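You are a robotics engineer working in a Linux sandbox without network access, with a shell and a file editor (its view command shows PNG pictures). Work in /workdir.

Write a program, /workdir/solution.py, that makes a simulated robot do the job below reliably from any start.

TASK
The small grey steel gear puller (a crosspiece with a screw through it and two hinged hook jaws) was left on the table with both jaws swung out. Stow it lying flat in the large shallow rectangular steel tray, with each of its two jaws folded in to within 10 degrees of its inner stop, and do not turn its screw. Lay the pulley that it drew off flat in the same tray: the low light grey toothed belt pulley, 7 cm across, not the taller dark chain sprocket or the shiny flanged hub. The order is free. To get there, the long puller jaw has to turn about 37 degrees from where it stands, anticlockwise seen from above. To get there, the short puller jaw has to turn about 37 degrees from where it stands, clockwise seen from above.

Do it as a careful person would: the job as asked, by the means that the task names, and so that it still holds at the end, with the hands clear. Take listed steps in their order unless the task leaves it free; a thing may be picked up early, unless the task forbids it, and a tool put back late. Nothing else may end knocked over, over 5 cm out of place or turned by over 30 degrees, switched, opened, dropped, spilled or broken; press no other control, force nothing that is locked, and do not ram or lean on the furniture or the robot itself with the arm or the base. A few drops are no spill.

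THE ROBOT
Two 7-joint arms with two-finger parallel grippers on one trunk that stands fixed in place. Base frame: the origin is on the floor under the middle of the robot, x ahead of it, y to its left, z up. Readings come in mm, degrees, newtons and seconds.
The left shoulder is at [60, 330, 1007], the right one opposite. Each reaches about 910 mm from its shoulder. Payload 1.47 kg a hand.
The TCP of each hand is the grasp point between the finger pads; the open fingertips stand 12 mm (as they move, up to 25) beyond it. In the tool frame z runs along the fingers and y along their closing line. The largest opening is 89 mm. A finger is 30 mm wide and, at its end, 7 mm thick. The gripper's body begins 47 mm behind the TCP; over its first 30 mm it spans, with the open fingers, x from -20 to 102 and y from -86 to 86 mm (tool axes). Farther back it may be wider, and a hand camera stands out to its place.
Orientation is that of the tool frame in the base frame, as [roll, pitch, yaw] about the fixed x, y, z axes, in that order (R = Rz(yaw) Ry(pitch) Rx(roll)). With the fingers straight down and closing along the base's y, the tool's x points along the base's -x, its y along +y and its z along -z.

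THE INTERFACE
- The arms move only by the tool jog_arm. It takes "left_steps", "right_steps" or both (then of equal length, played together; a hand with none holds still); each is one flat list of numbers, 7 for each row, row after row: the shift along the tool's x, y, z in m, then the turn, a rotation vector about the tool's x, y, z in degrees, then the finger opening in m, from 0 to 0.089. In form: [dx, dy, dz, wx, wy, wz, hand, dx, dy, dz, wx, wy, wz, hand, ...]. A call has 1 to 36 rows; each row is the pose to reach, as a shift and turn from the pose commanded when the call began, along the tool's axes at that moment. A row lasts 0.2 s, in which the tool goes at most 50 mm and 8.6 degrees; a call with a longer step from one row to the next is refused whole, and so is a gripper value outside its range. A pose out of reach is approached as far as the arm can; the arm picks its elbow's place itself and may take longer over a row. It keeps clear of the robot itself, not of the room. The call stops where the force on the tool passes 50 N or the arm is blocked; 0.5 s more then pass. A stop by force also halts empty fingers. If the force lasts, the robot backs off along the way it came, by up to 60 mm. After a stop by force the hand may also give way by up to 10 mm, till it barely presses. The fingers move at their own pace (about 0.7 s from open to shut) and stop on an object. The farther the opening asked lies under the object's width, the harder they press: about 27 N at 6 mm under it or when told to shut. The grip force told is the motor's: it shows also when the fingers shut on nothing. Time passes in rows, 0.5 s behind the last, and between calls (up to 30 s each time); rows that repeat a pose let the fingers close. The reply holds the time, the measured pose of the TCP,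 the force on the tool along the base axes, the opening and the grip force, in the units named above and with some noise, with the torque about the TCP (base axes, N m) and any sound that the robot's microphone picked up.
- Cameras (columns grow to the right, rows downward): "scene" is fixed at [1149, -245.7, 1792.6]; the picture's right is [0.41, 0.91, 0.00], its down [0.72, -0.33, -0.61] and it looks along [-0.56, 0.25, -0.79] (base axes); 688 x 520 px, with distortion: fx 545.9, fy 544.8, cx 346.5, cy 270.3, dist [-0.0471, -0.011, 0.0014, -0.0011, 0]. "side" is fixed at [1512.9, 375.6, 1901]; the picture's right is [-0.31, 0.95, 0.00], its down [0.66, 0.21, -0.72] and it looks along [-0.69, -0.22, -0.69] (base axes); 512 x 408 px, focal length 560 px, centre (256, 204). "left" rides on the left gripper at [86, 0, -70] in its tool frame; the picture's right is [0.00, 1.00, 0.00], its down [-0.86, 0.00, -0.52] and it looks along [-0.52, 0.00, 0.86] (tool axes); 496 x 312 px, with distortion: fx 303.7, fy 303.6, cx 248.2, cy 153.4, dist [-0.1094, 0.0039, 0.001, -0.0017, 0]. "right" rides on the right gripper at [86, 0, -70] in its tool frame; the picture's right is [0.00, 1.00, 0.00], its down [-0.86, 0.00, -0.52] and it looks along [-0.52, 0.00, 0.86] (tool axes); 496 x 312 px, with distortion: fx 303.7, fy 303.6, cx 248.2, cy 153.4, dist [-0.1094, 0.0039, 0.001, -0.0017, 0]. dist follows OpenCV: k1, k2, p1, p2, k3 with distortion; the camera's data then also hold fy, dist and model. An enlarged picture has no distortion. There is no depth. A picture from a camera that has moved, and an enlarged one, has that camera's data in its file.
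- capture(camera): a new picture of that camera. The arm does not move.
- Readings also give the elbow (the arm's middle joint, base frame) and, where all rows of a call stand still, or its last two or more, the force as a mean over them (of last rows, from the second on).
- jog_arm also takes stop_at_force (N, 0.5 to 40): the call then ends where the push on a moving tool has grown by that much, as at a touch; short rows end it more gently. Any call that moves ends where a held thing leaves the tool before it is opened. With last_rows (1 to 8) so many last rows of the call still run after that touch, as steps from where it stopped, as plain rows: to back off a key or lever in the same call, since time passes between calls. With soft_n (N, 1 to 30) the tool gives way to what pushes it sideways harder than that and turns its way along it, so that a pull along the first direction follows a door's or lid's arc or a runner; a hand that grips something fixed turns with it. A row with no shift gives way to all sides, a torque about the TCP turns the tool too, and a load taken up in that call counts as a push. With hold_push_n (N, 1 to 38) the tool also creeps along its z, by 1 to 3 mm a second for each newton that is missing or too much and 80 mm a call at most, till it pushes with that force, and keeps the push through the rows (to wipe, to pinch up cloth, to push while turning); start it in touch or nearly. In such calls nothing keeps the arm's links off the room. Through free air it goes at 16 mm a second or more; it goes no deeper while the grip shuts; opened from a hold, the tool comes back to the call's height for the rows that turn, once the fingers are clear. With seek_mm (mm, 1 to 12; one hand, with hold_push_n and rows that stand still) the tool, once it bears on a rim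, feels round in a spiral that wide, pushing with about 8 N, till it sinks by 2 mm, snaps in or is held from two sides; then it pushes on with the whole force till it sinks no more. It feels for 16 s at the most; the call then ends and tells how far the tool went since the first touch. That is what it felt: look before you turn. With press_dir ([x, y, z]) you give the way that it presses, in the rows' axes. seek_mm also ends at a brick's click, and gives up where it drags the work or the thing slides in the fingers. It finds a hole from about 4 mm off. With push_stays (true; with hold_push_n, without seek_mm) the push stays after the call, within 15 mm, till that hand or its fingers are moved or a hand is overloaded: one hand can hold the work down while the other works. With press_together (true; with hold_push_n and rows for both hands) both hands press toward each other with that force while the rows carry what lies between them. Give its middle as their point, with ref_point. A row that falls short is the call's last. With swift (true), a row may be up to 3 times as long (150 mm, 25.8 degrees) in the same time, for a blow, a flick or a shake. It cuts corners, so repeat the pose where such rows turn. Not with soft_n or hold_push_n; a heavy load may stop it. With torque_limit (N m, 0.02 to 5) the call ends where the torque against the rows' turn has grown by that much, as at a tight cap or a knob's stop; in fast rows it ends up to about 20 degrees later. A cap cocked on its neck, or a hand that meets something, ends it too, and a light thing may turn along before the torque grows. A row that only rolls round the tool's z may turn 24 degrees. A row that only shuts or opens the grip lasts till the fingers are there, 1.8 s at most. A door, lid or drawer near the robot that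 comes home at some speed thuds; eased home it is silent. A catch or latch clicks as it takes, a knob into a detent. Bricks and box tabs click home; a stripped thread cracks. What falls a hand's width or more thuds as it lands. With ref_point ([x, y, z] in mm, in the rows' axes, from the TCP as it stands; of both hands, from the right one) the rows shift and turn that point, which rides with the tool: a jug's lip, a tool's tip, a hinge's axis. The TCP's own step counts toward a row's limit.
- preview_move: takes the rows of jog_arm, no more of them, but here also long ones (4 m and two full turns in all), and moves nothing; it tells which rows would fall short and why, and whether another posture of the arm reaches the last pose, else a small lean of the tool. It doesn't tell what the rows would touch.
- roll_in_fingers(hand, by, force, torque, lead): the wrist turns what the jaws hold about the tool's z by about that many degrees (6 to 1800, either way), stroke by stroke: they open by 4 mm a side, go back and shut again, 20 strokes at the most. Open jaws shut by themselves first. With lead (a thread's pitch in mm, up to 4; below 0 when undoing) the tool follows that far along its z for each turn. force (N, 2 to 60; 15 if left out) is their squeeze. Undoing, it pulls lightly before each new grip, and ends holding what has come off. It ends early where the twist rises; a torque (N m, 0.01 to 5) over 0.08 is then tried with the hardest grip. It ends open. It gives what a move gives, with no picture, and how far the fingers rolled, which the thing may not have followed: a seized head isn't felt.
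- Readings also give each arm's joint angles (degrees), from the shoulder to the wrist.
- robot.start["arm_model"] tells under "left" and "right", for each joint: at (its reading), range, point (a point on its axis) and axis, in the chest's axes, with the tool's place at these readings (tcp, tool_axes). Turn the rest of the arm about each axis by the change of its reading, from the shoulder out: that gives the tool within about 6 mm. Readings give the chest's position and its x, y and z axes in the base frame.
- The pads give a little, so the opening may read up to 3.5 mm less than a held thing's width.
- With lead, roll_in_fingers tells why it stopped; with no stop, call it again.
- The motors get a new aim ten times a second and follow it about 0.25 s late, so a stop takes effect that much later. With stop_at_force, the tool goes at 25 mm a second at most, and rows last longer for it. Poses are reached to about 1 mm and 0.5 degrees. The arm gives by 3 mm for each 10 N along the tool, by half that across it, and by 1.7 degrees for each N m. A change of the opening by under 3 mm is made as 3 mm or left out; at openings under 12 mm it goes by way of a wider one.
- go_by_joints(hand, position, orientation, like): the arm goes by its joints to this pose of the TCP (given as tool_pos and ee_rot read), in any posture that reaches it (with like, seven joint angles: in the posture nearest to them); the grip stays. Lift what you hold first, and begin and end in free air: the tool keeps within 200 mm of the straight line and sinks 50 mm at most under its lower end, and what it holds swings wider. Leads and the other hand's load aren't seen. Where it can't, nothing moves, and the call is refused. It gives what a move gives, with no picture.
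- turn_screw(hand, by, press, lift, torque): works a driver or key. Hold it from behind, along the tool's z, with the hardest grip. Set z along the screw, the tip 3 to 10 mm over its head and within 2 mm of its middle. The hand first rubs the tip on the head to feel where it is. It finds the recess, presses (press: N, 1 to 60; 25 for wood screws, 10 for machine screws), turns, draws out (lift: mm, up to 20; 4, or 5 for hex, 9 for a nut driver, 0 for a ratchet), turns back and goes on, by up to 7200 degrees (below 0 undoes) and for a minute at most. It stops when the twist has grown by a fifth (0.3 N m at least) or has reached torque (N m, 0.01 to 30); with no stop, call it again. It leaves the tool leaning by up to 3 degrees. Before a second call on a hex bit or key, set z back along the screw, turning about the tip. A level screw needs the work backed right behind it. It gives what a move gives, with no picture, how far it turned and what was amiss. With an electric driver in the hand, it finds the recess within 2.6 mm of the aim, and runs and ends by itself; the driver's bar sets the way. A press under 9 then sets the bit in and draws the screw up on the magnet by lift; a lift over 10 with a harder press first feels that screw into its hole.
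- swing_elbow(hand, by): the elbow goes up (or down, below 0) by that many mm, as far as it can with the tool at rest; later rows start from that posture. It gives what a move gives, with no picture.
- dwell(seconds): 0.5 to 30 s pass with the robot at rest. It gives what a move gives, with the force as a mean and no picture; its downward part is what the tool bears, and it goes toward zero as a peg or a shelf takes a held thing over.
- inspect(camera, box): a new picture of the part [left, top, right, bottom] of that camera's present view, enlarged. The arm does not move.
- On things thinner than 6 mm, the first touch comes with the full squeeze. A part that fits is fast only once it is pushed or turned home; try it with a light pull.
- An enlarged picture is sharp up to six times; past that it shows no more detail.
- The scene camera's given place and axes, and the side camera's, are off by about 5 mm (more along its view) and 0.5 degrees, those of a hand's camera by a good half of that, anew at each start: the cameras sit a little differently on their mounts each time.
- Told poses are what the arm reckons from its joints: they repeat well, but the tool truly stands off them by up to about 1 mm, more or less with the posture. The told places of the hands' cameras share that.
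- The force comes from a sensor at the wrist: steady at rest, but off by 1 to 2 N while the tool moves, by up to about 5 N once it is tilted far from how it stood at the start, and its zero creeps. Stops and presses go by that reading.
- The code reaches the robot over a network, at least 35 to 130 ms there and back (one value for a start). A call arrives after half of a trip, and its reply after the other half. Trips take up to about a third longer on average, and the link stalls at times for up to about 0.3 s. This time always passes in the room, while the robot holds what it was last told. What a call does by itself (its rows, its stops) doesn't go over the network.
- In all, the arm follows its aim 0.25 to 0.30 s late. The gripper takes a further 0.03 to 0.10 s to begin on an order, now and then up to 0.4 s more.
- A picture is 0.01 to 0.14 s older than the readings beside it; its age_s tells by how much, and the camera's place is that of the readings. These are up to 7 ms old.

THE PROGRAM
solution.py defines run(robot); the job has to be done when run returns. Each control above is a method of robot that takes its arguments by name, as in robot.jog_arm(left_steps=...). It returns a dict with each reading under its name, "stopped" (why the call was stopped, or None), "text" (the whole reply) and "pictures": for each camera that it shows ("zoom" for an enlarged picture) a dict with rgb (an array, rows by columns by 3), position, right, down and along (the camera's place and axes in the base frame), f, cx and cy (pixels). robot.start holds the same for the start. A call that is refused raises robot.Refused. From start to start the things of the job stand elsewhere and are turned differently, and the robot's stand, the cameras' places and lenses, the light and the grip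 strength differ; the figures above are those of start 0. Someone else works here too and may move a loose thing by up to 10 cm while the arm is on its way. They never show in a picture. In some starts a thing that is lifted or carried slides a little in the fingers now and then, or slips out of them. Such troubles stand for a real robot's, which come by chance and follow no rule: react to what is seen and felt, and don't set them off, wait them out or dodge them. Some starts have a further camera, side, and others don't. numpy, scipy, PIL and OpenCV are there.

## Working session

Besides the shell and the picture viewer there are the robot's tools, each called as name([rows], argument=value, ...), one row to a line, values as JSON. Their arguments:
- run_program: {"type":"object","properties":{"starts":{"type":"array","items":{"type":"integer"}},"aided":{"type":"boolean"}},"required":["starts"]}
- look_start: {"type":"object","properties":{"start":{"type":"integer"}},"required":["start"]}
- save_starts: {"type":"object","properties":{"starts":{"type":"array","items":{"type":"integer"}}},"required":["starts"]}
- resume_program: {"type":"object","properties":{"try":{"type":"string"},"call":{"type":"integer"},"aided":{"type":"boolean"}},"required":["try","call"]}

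Start 0 reads:
t: 0.0
left_tool_pos: [386.4, 255.7, 1105.8]
left_ee_rot: [180.0, 0.0, -179.9]
left_wrist_force: [0.0, 0.0, 0.0]
left_ft_torque: [0.0, 0.0, 0.0]
left_grip_width: 88.7
left_grasp_force: 0.0
left_joint angles: [47.2, -30.9, -24.6, 119.6, -12.3, 89.0, -153.9]
left_elbow: [2.1, 424.9, 1283.1]
right_tool_pos: [376.8, -106.6, 1136.1]
right_ee_rot: [180.0, 0.0, -180.0]
right_wrist_force: [0.0, 0.0, 0.0]
right_ft_torque: [0.0, 0.0, 0.0]
right_grip_width: 88.7
right_grasp_force: 0.0
right_joint angles: [49.8, -16.4, -11.8, 105.6, -3.3, 90.5, -141.6]
right_elbow: [47.0, -361.9, 1303.0]
chest position: [-0.0, 0.0, 1007.1]
chest axes: [[1.0, 0.0, 0.0], [0.0, 1.0, 0.0], [0.0, 0.0, 1.0]]
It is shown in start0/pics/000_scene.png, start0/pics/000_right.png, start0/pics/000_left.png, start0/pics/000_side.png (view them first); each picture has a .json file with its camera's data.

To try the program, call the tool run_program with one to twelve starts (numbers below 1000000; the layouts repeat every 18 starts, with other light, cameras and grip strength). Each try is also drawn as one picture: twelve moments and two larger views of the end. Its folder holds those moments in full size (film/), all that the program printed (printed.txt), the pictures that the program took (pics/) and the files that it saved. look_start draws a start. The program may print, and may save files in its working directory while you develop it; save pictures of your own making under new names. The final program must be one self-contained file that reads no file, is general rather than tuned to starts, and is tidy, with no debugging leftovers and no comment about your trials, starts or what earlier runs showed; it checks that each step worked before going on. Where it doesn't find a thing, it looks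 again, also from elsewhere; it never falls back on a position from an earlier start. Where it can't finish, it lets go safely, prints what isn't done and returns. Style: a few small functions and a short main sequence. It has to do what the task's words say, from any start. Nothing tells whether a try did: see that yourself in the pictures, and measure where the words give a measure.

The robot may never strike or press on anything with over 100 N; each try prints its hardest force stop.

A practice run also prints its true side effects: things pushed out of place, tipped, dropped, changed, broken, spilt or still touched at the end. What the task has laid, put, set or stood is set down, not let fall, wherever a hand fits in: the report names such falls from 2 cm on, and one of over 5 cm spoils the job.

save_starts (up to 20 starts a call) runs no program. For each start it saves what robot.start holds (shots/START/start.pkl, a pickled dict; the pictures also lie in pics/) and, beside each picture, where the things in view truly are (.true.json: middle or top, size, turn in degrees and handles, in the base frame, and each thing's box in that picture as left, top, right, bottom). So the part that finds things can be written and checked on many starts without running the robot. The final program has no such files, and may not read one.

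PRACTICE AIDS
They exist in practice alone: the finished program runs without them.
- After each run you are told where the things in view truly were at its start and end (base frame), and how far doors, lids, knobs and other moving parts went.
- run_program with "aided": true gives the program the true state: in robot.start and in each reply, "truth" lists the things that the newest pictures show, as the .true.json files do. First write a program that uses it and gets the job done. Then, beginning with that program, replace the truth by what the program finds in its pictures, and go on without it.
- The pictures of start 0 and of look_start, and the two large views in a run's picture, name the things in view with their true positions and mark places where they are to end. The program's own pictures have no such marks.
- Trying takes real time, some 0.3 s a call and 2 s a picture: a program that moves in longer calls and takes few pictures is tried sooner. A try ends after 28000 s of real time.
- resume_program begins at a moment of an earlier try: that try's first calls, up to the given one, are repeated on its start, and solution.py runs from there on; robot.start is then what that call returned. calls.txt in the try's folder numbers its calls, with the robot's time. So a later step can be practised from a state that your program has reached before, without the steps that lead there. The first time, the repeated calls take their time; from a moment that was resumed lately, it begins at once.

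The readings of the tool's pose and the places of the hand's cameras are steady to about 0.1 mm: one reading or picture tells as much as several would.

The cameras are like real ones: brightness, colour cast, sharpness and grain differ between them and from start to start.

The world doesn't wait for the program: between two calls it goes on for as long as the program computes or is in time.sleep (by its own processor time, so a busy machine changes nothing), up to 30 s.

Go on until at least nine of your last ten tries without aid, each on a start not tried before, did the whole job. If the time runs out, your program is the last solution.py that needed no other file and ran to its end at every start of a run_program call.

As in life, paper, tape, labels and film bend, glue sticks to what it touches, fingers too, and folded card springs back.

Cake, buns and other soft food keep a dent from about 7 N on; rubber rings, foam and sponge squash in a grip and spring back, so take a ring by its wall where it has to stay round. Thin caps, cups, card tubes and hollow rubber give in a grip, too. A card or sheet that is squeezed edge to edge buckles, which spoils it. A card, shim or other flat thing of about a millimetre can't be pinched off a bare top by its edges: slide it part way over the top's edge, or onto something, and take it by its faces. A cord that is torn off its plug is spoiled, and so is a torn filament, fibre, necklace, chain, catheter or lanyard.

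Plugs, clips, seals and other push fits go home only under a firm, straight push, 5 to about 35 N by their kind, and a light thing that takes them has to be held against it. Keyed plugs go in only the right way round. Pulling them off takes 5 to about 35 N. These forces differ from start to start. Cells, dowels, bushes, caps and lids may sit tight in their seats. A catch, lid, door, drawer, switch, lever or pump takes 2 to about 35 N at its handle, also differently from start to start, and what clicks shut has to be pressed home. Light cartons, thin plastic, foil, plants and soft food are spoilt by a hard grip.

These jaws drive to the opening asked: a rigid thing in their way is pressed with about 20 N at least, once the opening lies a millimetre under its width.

```bash
cd /workdir; ls -laR . | head -50; cat start0/pics/*.json; nproc; free -g; python3 -c "import cv2, numpy, scipy; print(cv2.__version__, numpy.__version__, scipy.__version__)"; pip list 2>/dev/null
```

```text
.:
total 16
drwxr-xr-x  4 agent agent 4096 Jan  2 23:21 .
drwxr-xr-x 22 root  root  4096 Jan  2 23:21 ..
drwxr-xr-x  2 agent agent 4096 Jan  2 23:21 pics
drwxr-xr-x  3 agent agent 4096 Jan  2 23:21 start0

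./pics:
total 8
drwxr-xr-x 2 agent agent 4096 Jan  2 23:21 .
drwxr-xr-x 4 agent agent 4096 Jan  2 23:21 ..

./start0:
total 12
drwxr-xr-x 3 agent agent 4096 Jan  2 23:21 .
drwxr-xr-x 4 agent agent 4096 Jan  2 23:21 ..
drwxr-xr-x 2 agent agent 4096 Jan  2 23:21 pics

./start0/pics:
total 1568
drwxr-xr-x 2 agent agent   4096 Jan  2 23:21 .
drwxr-xr-x 3 agent agent   4096 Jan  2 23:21 ..
-rw-r--r-- 1 agent agent    273 Jan  1  1970 000_left.json
-rw-r--r-- 1 agent agent 276255 Jan  1  1970 000_left.png
-rw-r--r-- 1 agent agent    273 Jan  1  1970 000_right.json
-rw-r--r-- 1 agent agent 270678 Jan  1  1970 000_right.png
-rw-r--r-- 1 agent agent    275 Jan  1  1970 000_scene.json
-rw-r--r-- 1 agent agent 629400 Jan  1  1970 000_scene.png
-rw-r--r-- 1 agent agent    196 Jan  1  1970 000_side.json
-rw-r--r-- 1 agent agent 397120 Jan  1  1970 000_side.png
{"position": [301.3, 256.4, 1176.3], "right": [-0.0009, 1.0, -0.0014], "down": [0.8567, 0.0015, 0.5156], "along": [0.5156, -0.0008, -0.8567], "f": 303.7, "cx": 248.2, "cy": 153.4, "fy": 303.6, "dist": [-0.1094, 0.0039, 0.001, -0.0017, 0], "model": "radial", "age_s": 0.031}{"position": [290.2, -105.9, 1206.5], "right": [0.0003, 1.0, -0.0011], "down": [0.8564, 0.0004, 0.5163], "along": [0.5163, -0.0011, -0.8564], "f": 303.7, "cx": 248.2, "cy": 153.4, "fy": 303.6, "dist": [-0.1094, 0.0039, 0.001, -0.0017, 0], "model": "radial", "age_s": 0.029}{"position": [1149.0, -245.7, 1792.6], "right": [0.4141, 0.9102, 0.0], "down": [0.7209, -0.328, -0.6104], "along": [-0.5556, 0.2528, -0.7921], "f": 545.9, "cx": 346.5, "cy": 270.3, "fy": 544.8, "dist": [-0.0471, -0.011, 0.0014, -0.0011, 0], "model": "radial", "age_s": 0.033}{"position": [1512.9, 375.6, 1901.0], "right": [-0.3062, 0.952, 0.0], "down": [0.6594, 0.2121, -0.7212], "along": [-0.6866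, -0.2208, -0.6927], "f": 560.5, "cx": 256.0, "cy": 204.0, "age_s": 0.044}2
               total        used        free      shared  buff/cache   available
Mem:               3           0           3           0           0           3
Swap:              0           0           0
4.12.0 2.3.5 1.16.1
```

View /workdir/start0/pics/000_scene.png

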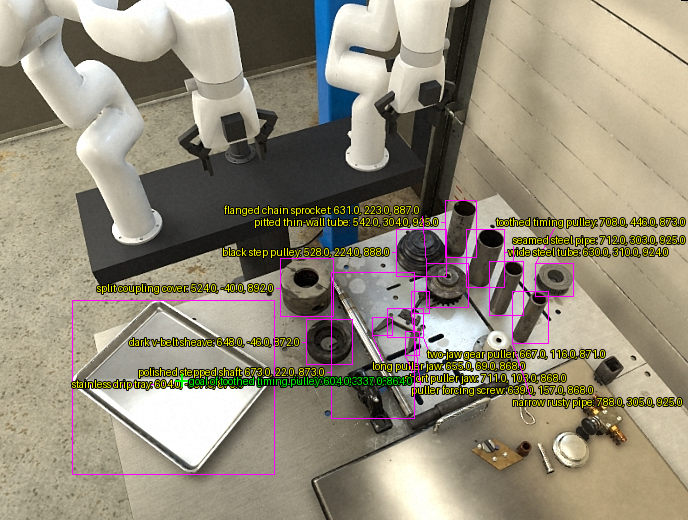

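View /workdir/start0/pics/000_right.png

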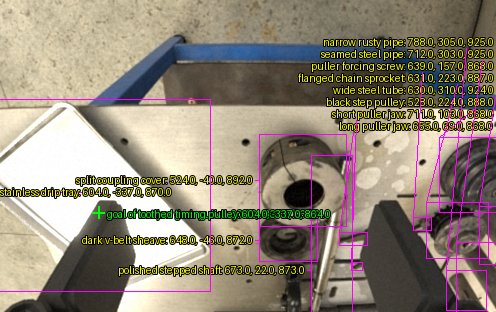

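View /workdir/start0/pics/000_left.png

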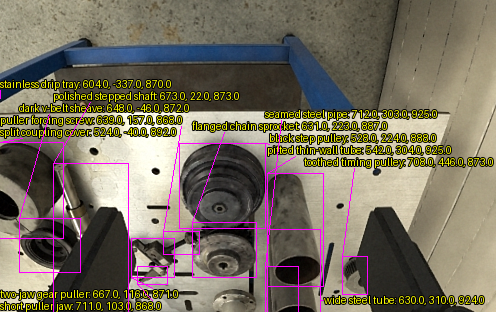

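View /workdir/start0/pics/000_side.png

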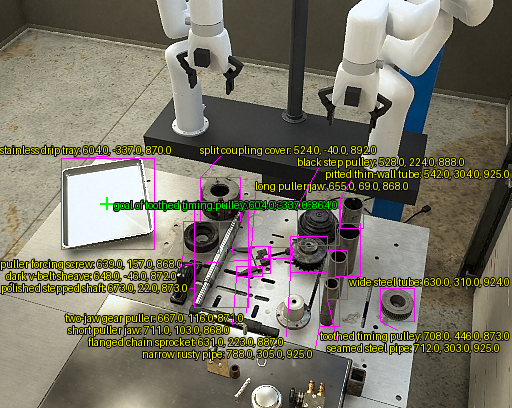

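save_starts(starts=[0,1,2,3,4,5,6,7,8,9,10,11,12,13,14,15,16,17])

```text
shots/0: start.pkl, pics/000_scene.true.json, pics/000_right.true.json, pics/000_left.true.json, pics/000_side.true.json
shots/1: start.pkl, pics/000_scene.true.json, pics/000_right.true.json, pics/000_left.true.json, pics/000_side.true.json
shots/2: start.pkl, pics/000_scene.true.json, pics/000_right.true.json, pics/000_left.true.json, pics/000_side.true.json
shots/3: start.pkl, pics/000_scene.true.json, pics/000_right.true.json, pics/000_left.true.json, pics/000_side.true.json
shots/4: start.pkl, pics/000_scene.true.json, pics/000_right.true.json, pics/000_left.true.json, pics/000_side.true.json
shots/5: start.pkl, pics/000_scene.true.json, pics/000_right.true.json, pics/000_left.true.json, pics/000_side.true.json
shots/6: start.pkl, pics/000_scene.true.json, pics/000_right.true.json, pics/000_left.true.json, pics/000_side.true.json
shots/7: start.pkl, pics/000_scene.true.json, pics/000_right.true.json, pics/000_left.true.json, pics/000_side.true.json
shots/8: start.pkl, pics/000_scene.true.json, pics/000_right.true.json, pics/000_left.true.json, pics/000_side.true.json
shots/9: start.pkl, pics/000_scene.true.json, pics/000_right.true.json, pics/000_left.true.json, pics/000_side.true.json
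shots/10: start.pkl, pics/000_scene.true.json, pics/000_right.true.json, pics/000_left.true.json, pics/000_side.true.json
shots/11: start.pkl, pics/000_scene.true.json, pics/000_right.true.json, pics/000_left.true.json, pics/000_side.true.json
shots/12: start.pkl, pics/000_scene.true.json, pics/000_right.true.json, pics/000_left.true.json, pics/000_side.true.json
shots/13: start.pkl, pics/000_scene.true.json, pics/000_right.true.json, pics/000_left.true.json, pics/000_side.true.json
shots/14: start.pkl, pics/000_scene.true.json, pics/000_right.true.json, pics/000_left.true.json, pics/000_side.true.json
shots/15: start.pkl, pics/000_scene.true.json, pics/000_right.true.json, pics/000_left.true.json, pics/000_side.true.json
shots/16: start.pkl, pics/000_scene.true.json, pics/000_right.true.json, pics/000_left.true.json, pics/000_side.true.json
shots/17: start.pkl, pics/000_scene.true.json, pics/000_right.true.json, pics/000_left.true.json, pics/000_side.true.json
```

```bash
cd /workdir; ls -R shots/0 shots/1; cat shots/0/pics/000_scene.true.json; python3 -c "
import pickle
d=pickle.load(open('shots/0/start.pkl','rb'))
for k,v in d.items():
    if k=='pictures':
        for c,p in v.items(): print(c,{a:(b if a!='rgb' else b.shape) for a,b in p.items()})
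    else: print(k,v)
"
```

```text
shots/0:
pics
start.pkl

shots/0/pics:
000_left.json
000_left.png
000_left.true.json
000_right.json
000_right.png
000_right.true.json
000_scene.json
000_scene.png
000_scene.true.json
000_side.json
000_side.png
000_side.true.json

shots/1:
pics
start.pkl

shots/1/pics:
000_left.json
000_left.png
000_left.true.json
000_right.json
000_right.png
000_right.true.json
000_scene.json
000_scene.png
000_scene.true.json
000_side.json
000_side.png
000_side.true.json
{"time_s": 0.0, "things": [{"name": "two-jaw gear puller", "centre": [667.0, 116.0, 871.0], "size": [36.0, 74.0, 22.0], "yaw": -56.0, "tilt": 0, "foot_top_z": [860.0, 881.0], "box": [387, 308, 423, 337]}, {"name": "drip tray", "top": [604.0, -337.0, 864.0], "size": [206.0, 286.0], "yaw": 122.0}, {"name": "long puller jaw", "centre": [655.0, 69.0, 868.0], "moves": "turns", "axis": [0.0, 0.0, -1.0], "pivot": [646.0, 90.0, 868.0], "now": 35.0, "shut_open": [-4.0, 45.0], "box": [372, 317, 392, 335]}, {"name": "short puller jaw", "centre": [711.0, 103.0, 868.0], "moves": "turns", "axis": [0.0, 0.0, 1.0], "pivot": [698.0, 123.0, 868.0], "now": 35.0, "shut_open": [-4.0, 45.0], "box": [405, 331, 419, 355]}, {"name": "toothed timing pulley", "centre": [708.0, 446.0, 873.0], "size": [71.0, 71.0, 26.0], "yaw": -104.0, "tilt": 0, "foot_top_z": [860.0, 886.0], "box": [535, 263, 573, 296]}, {"name": "pitted thin-wall tube", "centre": [542.0, 304.0, 925.0], "size": [46.0, 46.0, 131.0], "yaw": 0.0, "tilt": 0, "foot_top_z": [860.0, 991.0], "box": [445, 200, 476, 257]}, {"name": "black step pulley", "centre": [528.0, 224.0, 888.0], "size": [106.0, 106.0, 57.0], "yaw": 0.0, "tilt": 0, "foot_top_z": [860.0, 917.0], "box": [396, 229, 446, 276]}, {"name": "split coupling cover", "centre": [524.0, -40.0, 892.0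], "size": [102.0, 102.0, 64.0], "yaw": 0.0, "tilt": 0, "foot_top_z": [860.0, 924.0], "box": [280, 258, 333, 316]}, {"name": "wide steel tube", "centre": [630.0, 310.0, 924.0], "size": [51.0, 51.0, 127.0], "yaw": 0.0, "tilt": 0, "foot_top_z": [860.0, 987.0], "box": [466, 229, 504, 287]}, {"name": "flanged chain sprocket", "centre": [631.0, 223.0, 887.0], "size": [87.0, 87.0, 54.0], "yaw": 0.0, "tilt": 0, "foot_top_z": [860.0, 914.0], "box": [426, 263, 468, 307]}, {"name": "puller forcing screw", "centre": [639.0, 157.0, 868.0], "handles": [[626.0, 175.0, 868.0]], "moves": "turns", "axis": [0.56, -0.83, 0.0], "pivot": [673.0, 106.0, 868.0], "now": 1440.0, "shut_open": [0.0, 6912.0], "box": [411, 291, 429, 313]}, {"name": "seamed steel pipe", "centre": [712.0, 303.0, 925.0], "size": [37.0, 37.0, 130.0], "yaw": 0.0, "tilt": 0, "foot_top_z": [860.0, 990.0], "box": [489, 261, 523, 315]}, {"name": "dark v-belt sheave", "centre": [648.0, -46.0, 872.0], "size": [87.0, 87.0, 24.0], "yaw": 0.0, "tilt": 0, "foot_top_z": [860.0, 884.0], "box": [306, 319, 352, 364]}, {"name": "polished stepped shaft", "centre": [673.0, 22.0, 873.0], "size": [344.0, 27.0, 27.0], "yaw": 0.0, "tilt": 6, "foot_top_z": [859.0, 888.0], "box": [331, 272, 414, 418]}, {"name": "stainless drip tray", "centre": [604.0, -337.0, 870.0], "size": [220.0, 300.0, 20.0], "yaw": 122.0, "tilt": 0, "foot_top_z": [860.0, 880.0], "box": [72, 300, 274, 474]}, {"name": "narrow rusty pipe", "centre": [788.0, 305.0, 925.0], "size": [31.0, 31.0, 131.0], "yaw": 0.0, "tilt": 0, "foot_top_z": [860.0, 991.0], "box": [512, 291, 548, 343]}]}stopped None
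text t: 0.0
left_tool_pos: [386.4, 255.7, 1105.8]
left_ee_rot: [180.0, 0.0, -179.9]
left_wrist_force: [0.0, 0.0, 0.0]
left_ft_torque: [0.0, 0.0, 0.0]
left_grip_width: 88.7
left_grasp_force: 0.0
left_joint angles: [47.2, -30.9, -24.6, 119.6, -12.3, 89.0, -153.9]
left_elbow: [2.1, 424.9, 1283.1]
right_tool_pos: [376.8, -106.6, 1136.1]
right_ee_rot: [180.0, 0.0, -180.0]
right_wrist_force: [0.0, 0.0, 0.0]
right_ft_torque: [0.0, 0.0, 0.0]
right_grip_width: 88.7
right_grasp_force: 0.0
right_joint angles: [49.8, -16.4, -11.8, 105.6, -3.3, 90.5, -141.6]
right_elbow: [47.0, -361.9, 1303.0]
chest position: [-0.0, 0.0, 1007.1]
chest axes: [[1.0, 0.0, 0.0], [0.0, 1.0, 0.0], [0.0, 0.0, 1.0]]
t 0.0
left_tool_pos [386.4, 255.7, 1105.8]
left_ee_rot [180.0, 0.0, -179.9]
left_wrist_force [0.0, 0.0, 0.0]
left_ft_torque [0.0, 0.0, 0.0]
left_grip_width 88.7
left_grasp_force 0.0
left_joint angles [47.2, -30.9, -24.6, 119.6, -12.3, 89.0, -153.9]
left_elbow [2.1, 424.9, 1283.1]
right_tool_pos [376.8, -106.6, 1136.1]
right_ee_rot [180.0, 0.0, -180.0]
right_wrist_force [0.0, 0.0, 0.0]
right_ft_torque [0.0, 0.0, 0.0]
right_grip_width 88.7
right_grasp_force 0.0
right_joint angles [49.8, -16.4, -11.8, 105.6, -3.3, 90.5, -141.6]
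right_elbow [47.0, -361.9, 1303.0]
chest position [-0.0, 0.0, 1007.1]
chest axes [[1.0, 0.0, 0.0], [0.0, 1.0, 0.0], [0.0, 0.0, 1.0]]
scene {'position': array([1149. , -245.7, 1792.6]), 'right': array([0.4141, 0.9102, 0.    ]), 'down': array([ 0.7209, -0.328 , -0.6104]), 'along': array([-0.5556,  0.2528, -0.7921]), 'f': 545.9, 'cx': 346.5, 'cy': 270.3, 'fy': 544.8, 'dist': array([-0.0471, -0.011 ,  0.0014, -0.0011,  0.    ]), 'model': 'radial', 'age_s': 0.033, 'rgb': (520, 688, 3)}
right {'position': array([ 290.2, -105.9, 1206.5]), 'right': array([ 3.0e-04,  1.0e+00, -1.1e-03]), 'down': array([8.564e-01, 4.000e-04, 5.163e-01]), 'along': array([ 0.5163, -0.0011, -0.8564]), 'f': 303.7, 'cx': 248.2, 'cy': 153.4, 'fy': 303.6, 'dist': array([-0.1094,  0.0039,  0.001 , -0.0017,  0.    ]), 'model': 'radial', 'age_s': 0.029, 'rgb': (312, 496, 3)}
left {'position': array([ 301.3,  256.4, 1176.3]), 'right': array([-9.0e-04,  1.0e+00, -1.4e-03]), 'down': array([0.8567, 0.0015, 0.5156]), 'along': array([ 5.156e-01, -8.000e-04, -8.567e-01]), 'f': 303.7, 'cx': 248.2, 'cy': 153.4, 'fy': 303.6, 'dist': array([-0.1094,  0.0039,  0.001 , -0.0017,  0.    ]), 'model': 'radial', 'age_s': 0.031, 'rgb': (312, 496, 3)}
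side {'position': array([1512.9,  375.6, 1901. ]), 'right': array([-0.3062,  0.952 ,  0.    ]), 'down': array([ 0.6594,  0.2121, -0.7212]), 'along': array([-0.6866, -0.2208, -0.6927]), 'f': 560.5, 'cx': 256.0, 'cy': 204.0, 'age_s': 0.044, 'rgb': (408, 512, 3)}
arm_model {'left': {'at': [47.25, -30.88, -24.6, 119.56, -12.3, 89.0, -153.92], 'range': [[-175.0, 175.0], [-116.0, 118.0], [-175.0, 175.0], [-3.0, 181.0], [-175.0, 175.0], [-95.0, 178.0], [-175.0, 175.0]], 'point': [[60.0, 330.0, 0.0], [60.0, 330.0, 0.0], [-42.1, 440.4, 251.5], [1.8, 425.2, 276.0], [318.0, 289.3, 345.7], [318.0, 289.3, 345.7], [386.3, 255.9, 248.6]], 'axis': [[0.0, 0.0, -1.0], [0.7343, 0.6789, 0.0], [0.3484, -0.3769, -0.8582], [0.4251, 0.8796, -0.2137], [-0.8986, 0.4385, 0.0175], [0.4385, 0.8987, -0.0008], [0.0004, 0.0006, 1.0]], 'slides': [False, False, False, False, False, False, False], 'tcp': [386.2, 255.8, 98.9], 'tool_axes': [[-1.0, -0.0012, 0.0004], [-0.0012, 1.0, -0.0006], [-0.0004, -0.0006, -1.0]]}, 'right': {'at': [49.77, -16.41, -11.81, 105.59, -3.34, 90.47, -141.59], 'range': [[-175.0, 175.0], [-116.0, 118.0], [-175.0, 175.0], [-3.0, 181.0], [-175.0, 175.0], [-95.0, 178.0], [-175.0, 175.0]], 'point': [[60.0, -330.0, 0.0], [60.0, -330.0, 0.0], [6.5, -393.2, 281.1], [46.6, -362.5, 295.6], [317.3, -153.7, 375.8], [317.3, -153.7, 375.8], [376.9, -106.5, 278.8]], 'axis': [[0.0, 0.0, 1.0], [-0.7634, 0.6459, 0.0], [-0.1824, -0.2156, 0.9593], [-0.6205, 0.7821, 0.0578], [0.7837, 0.6211, 0.0084], [-0.6211, 0.7837, -0.0004], [0.0004, -0.0002, -1.0]], 'slides': [False, False, False, False, False, False, False], 'tcp': [376.9, -106.5, 129.1], 'tool_axes': [[-1.0, 0.0002, -0.0004], [0.0002, 1.0, -0.0002], [0.0004, -0.0002, -1.0]]}}
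```

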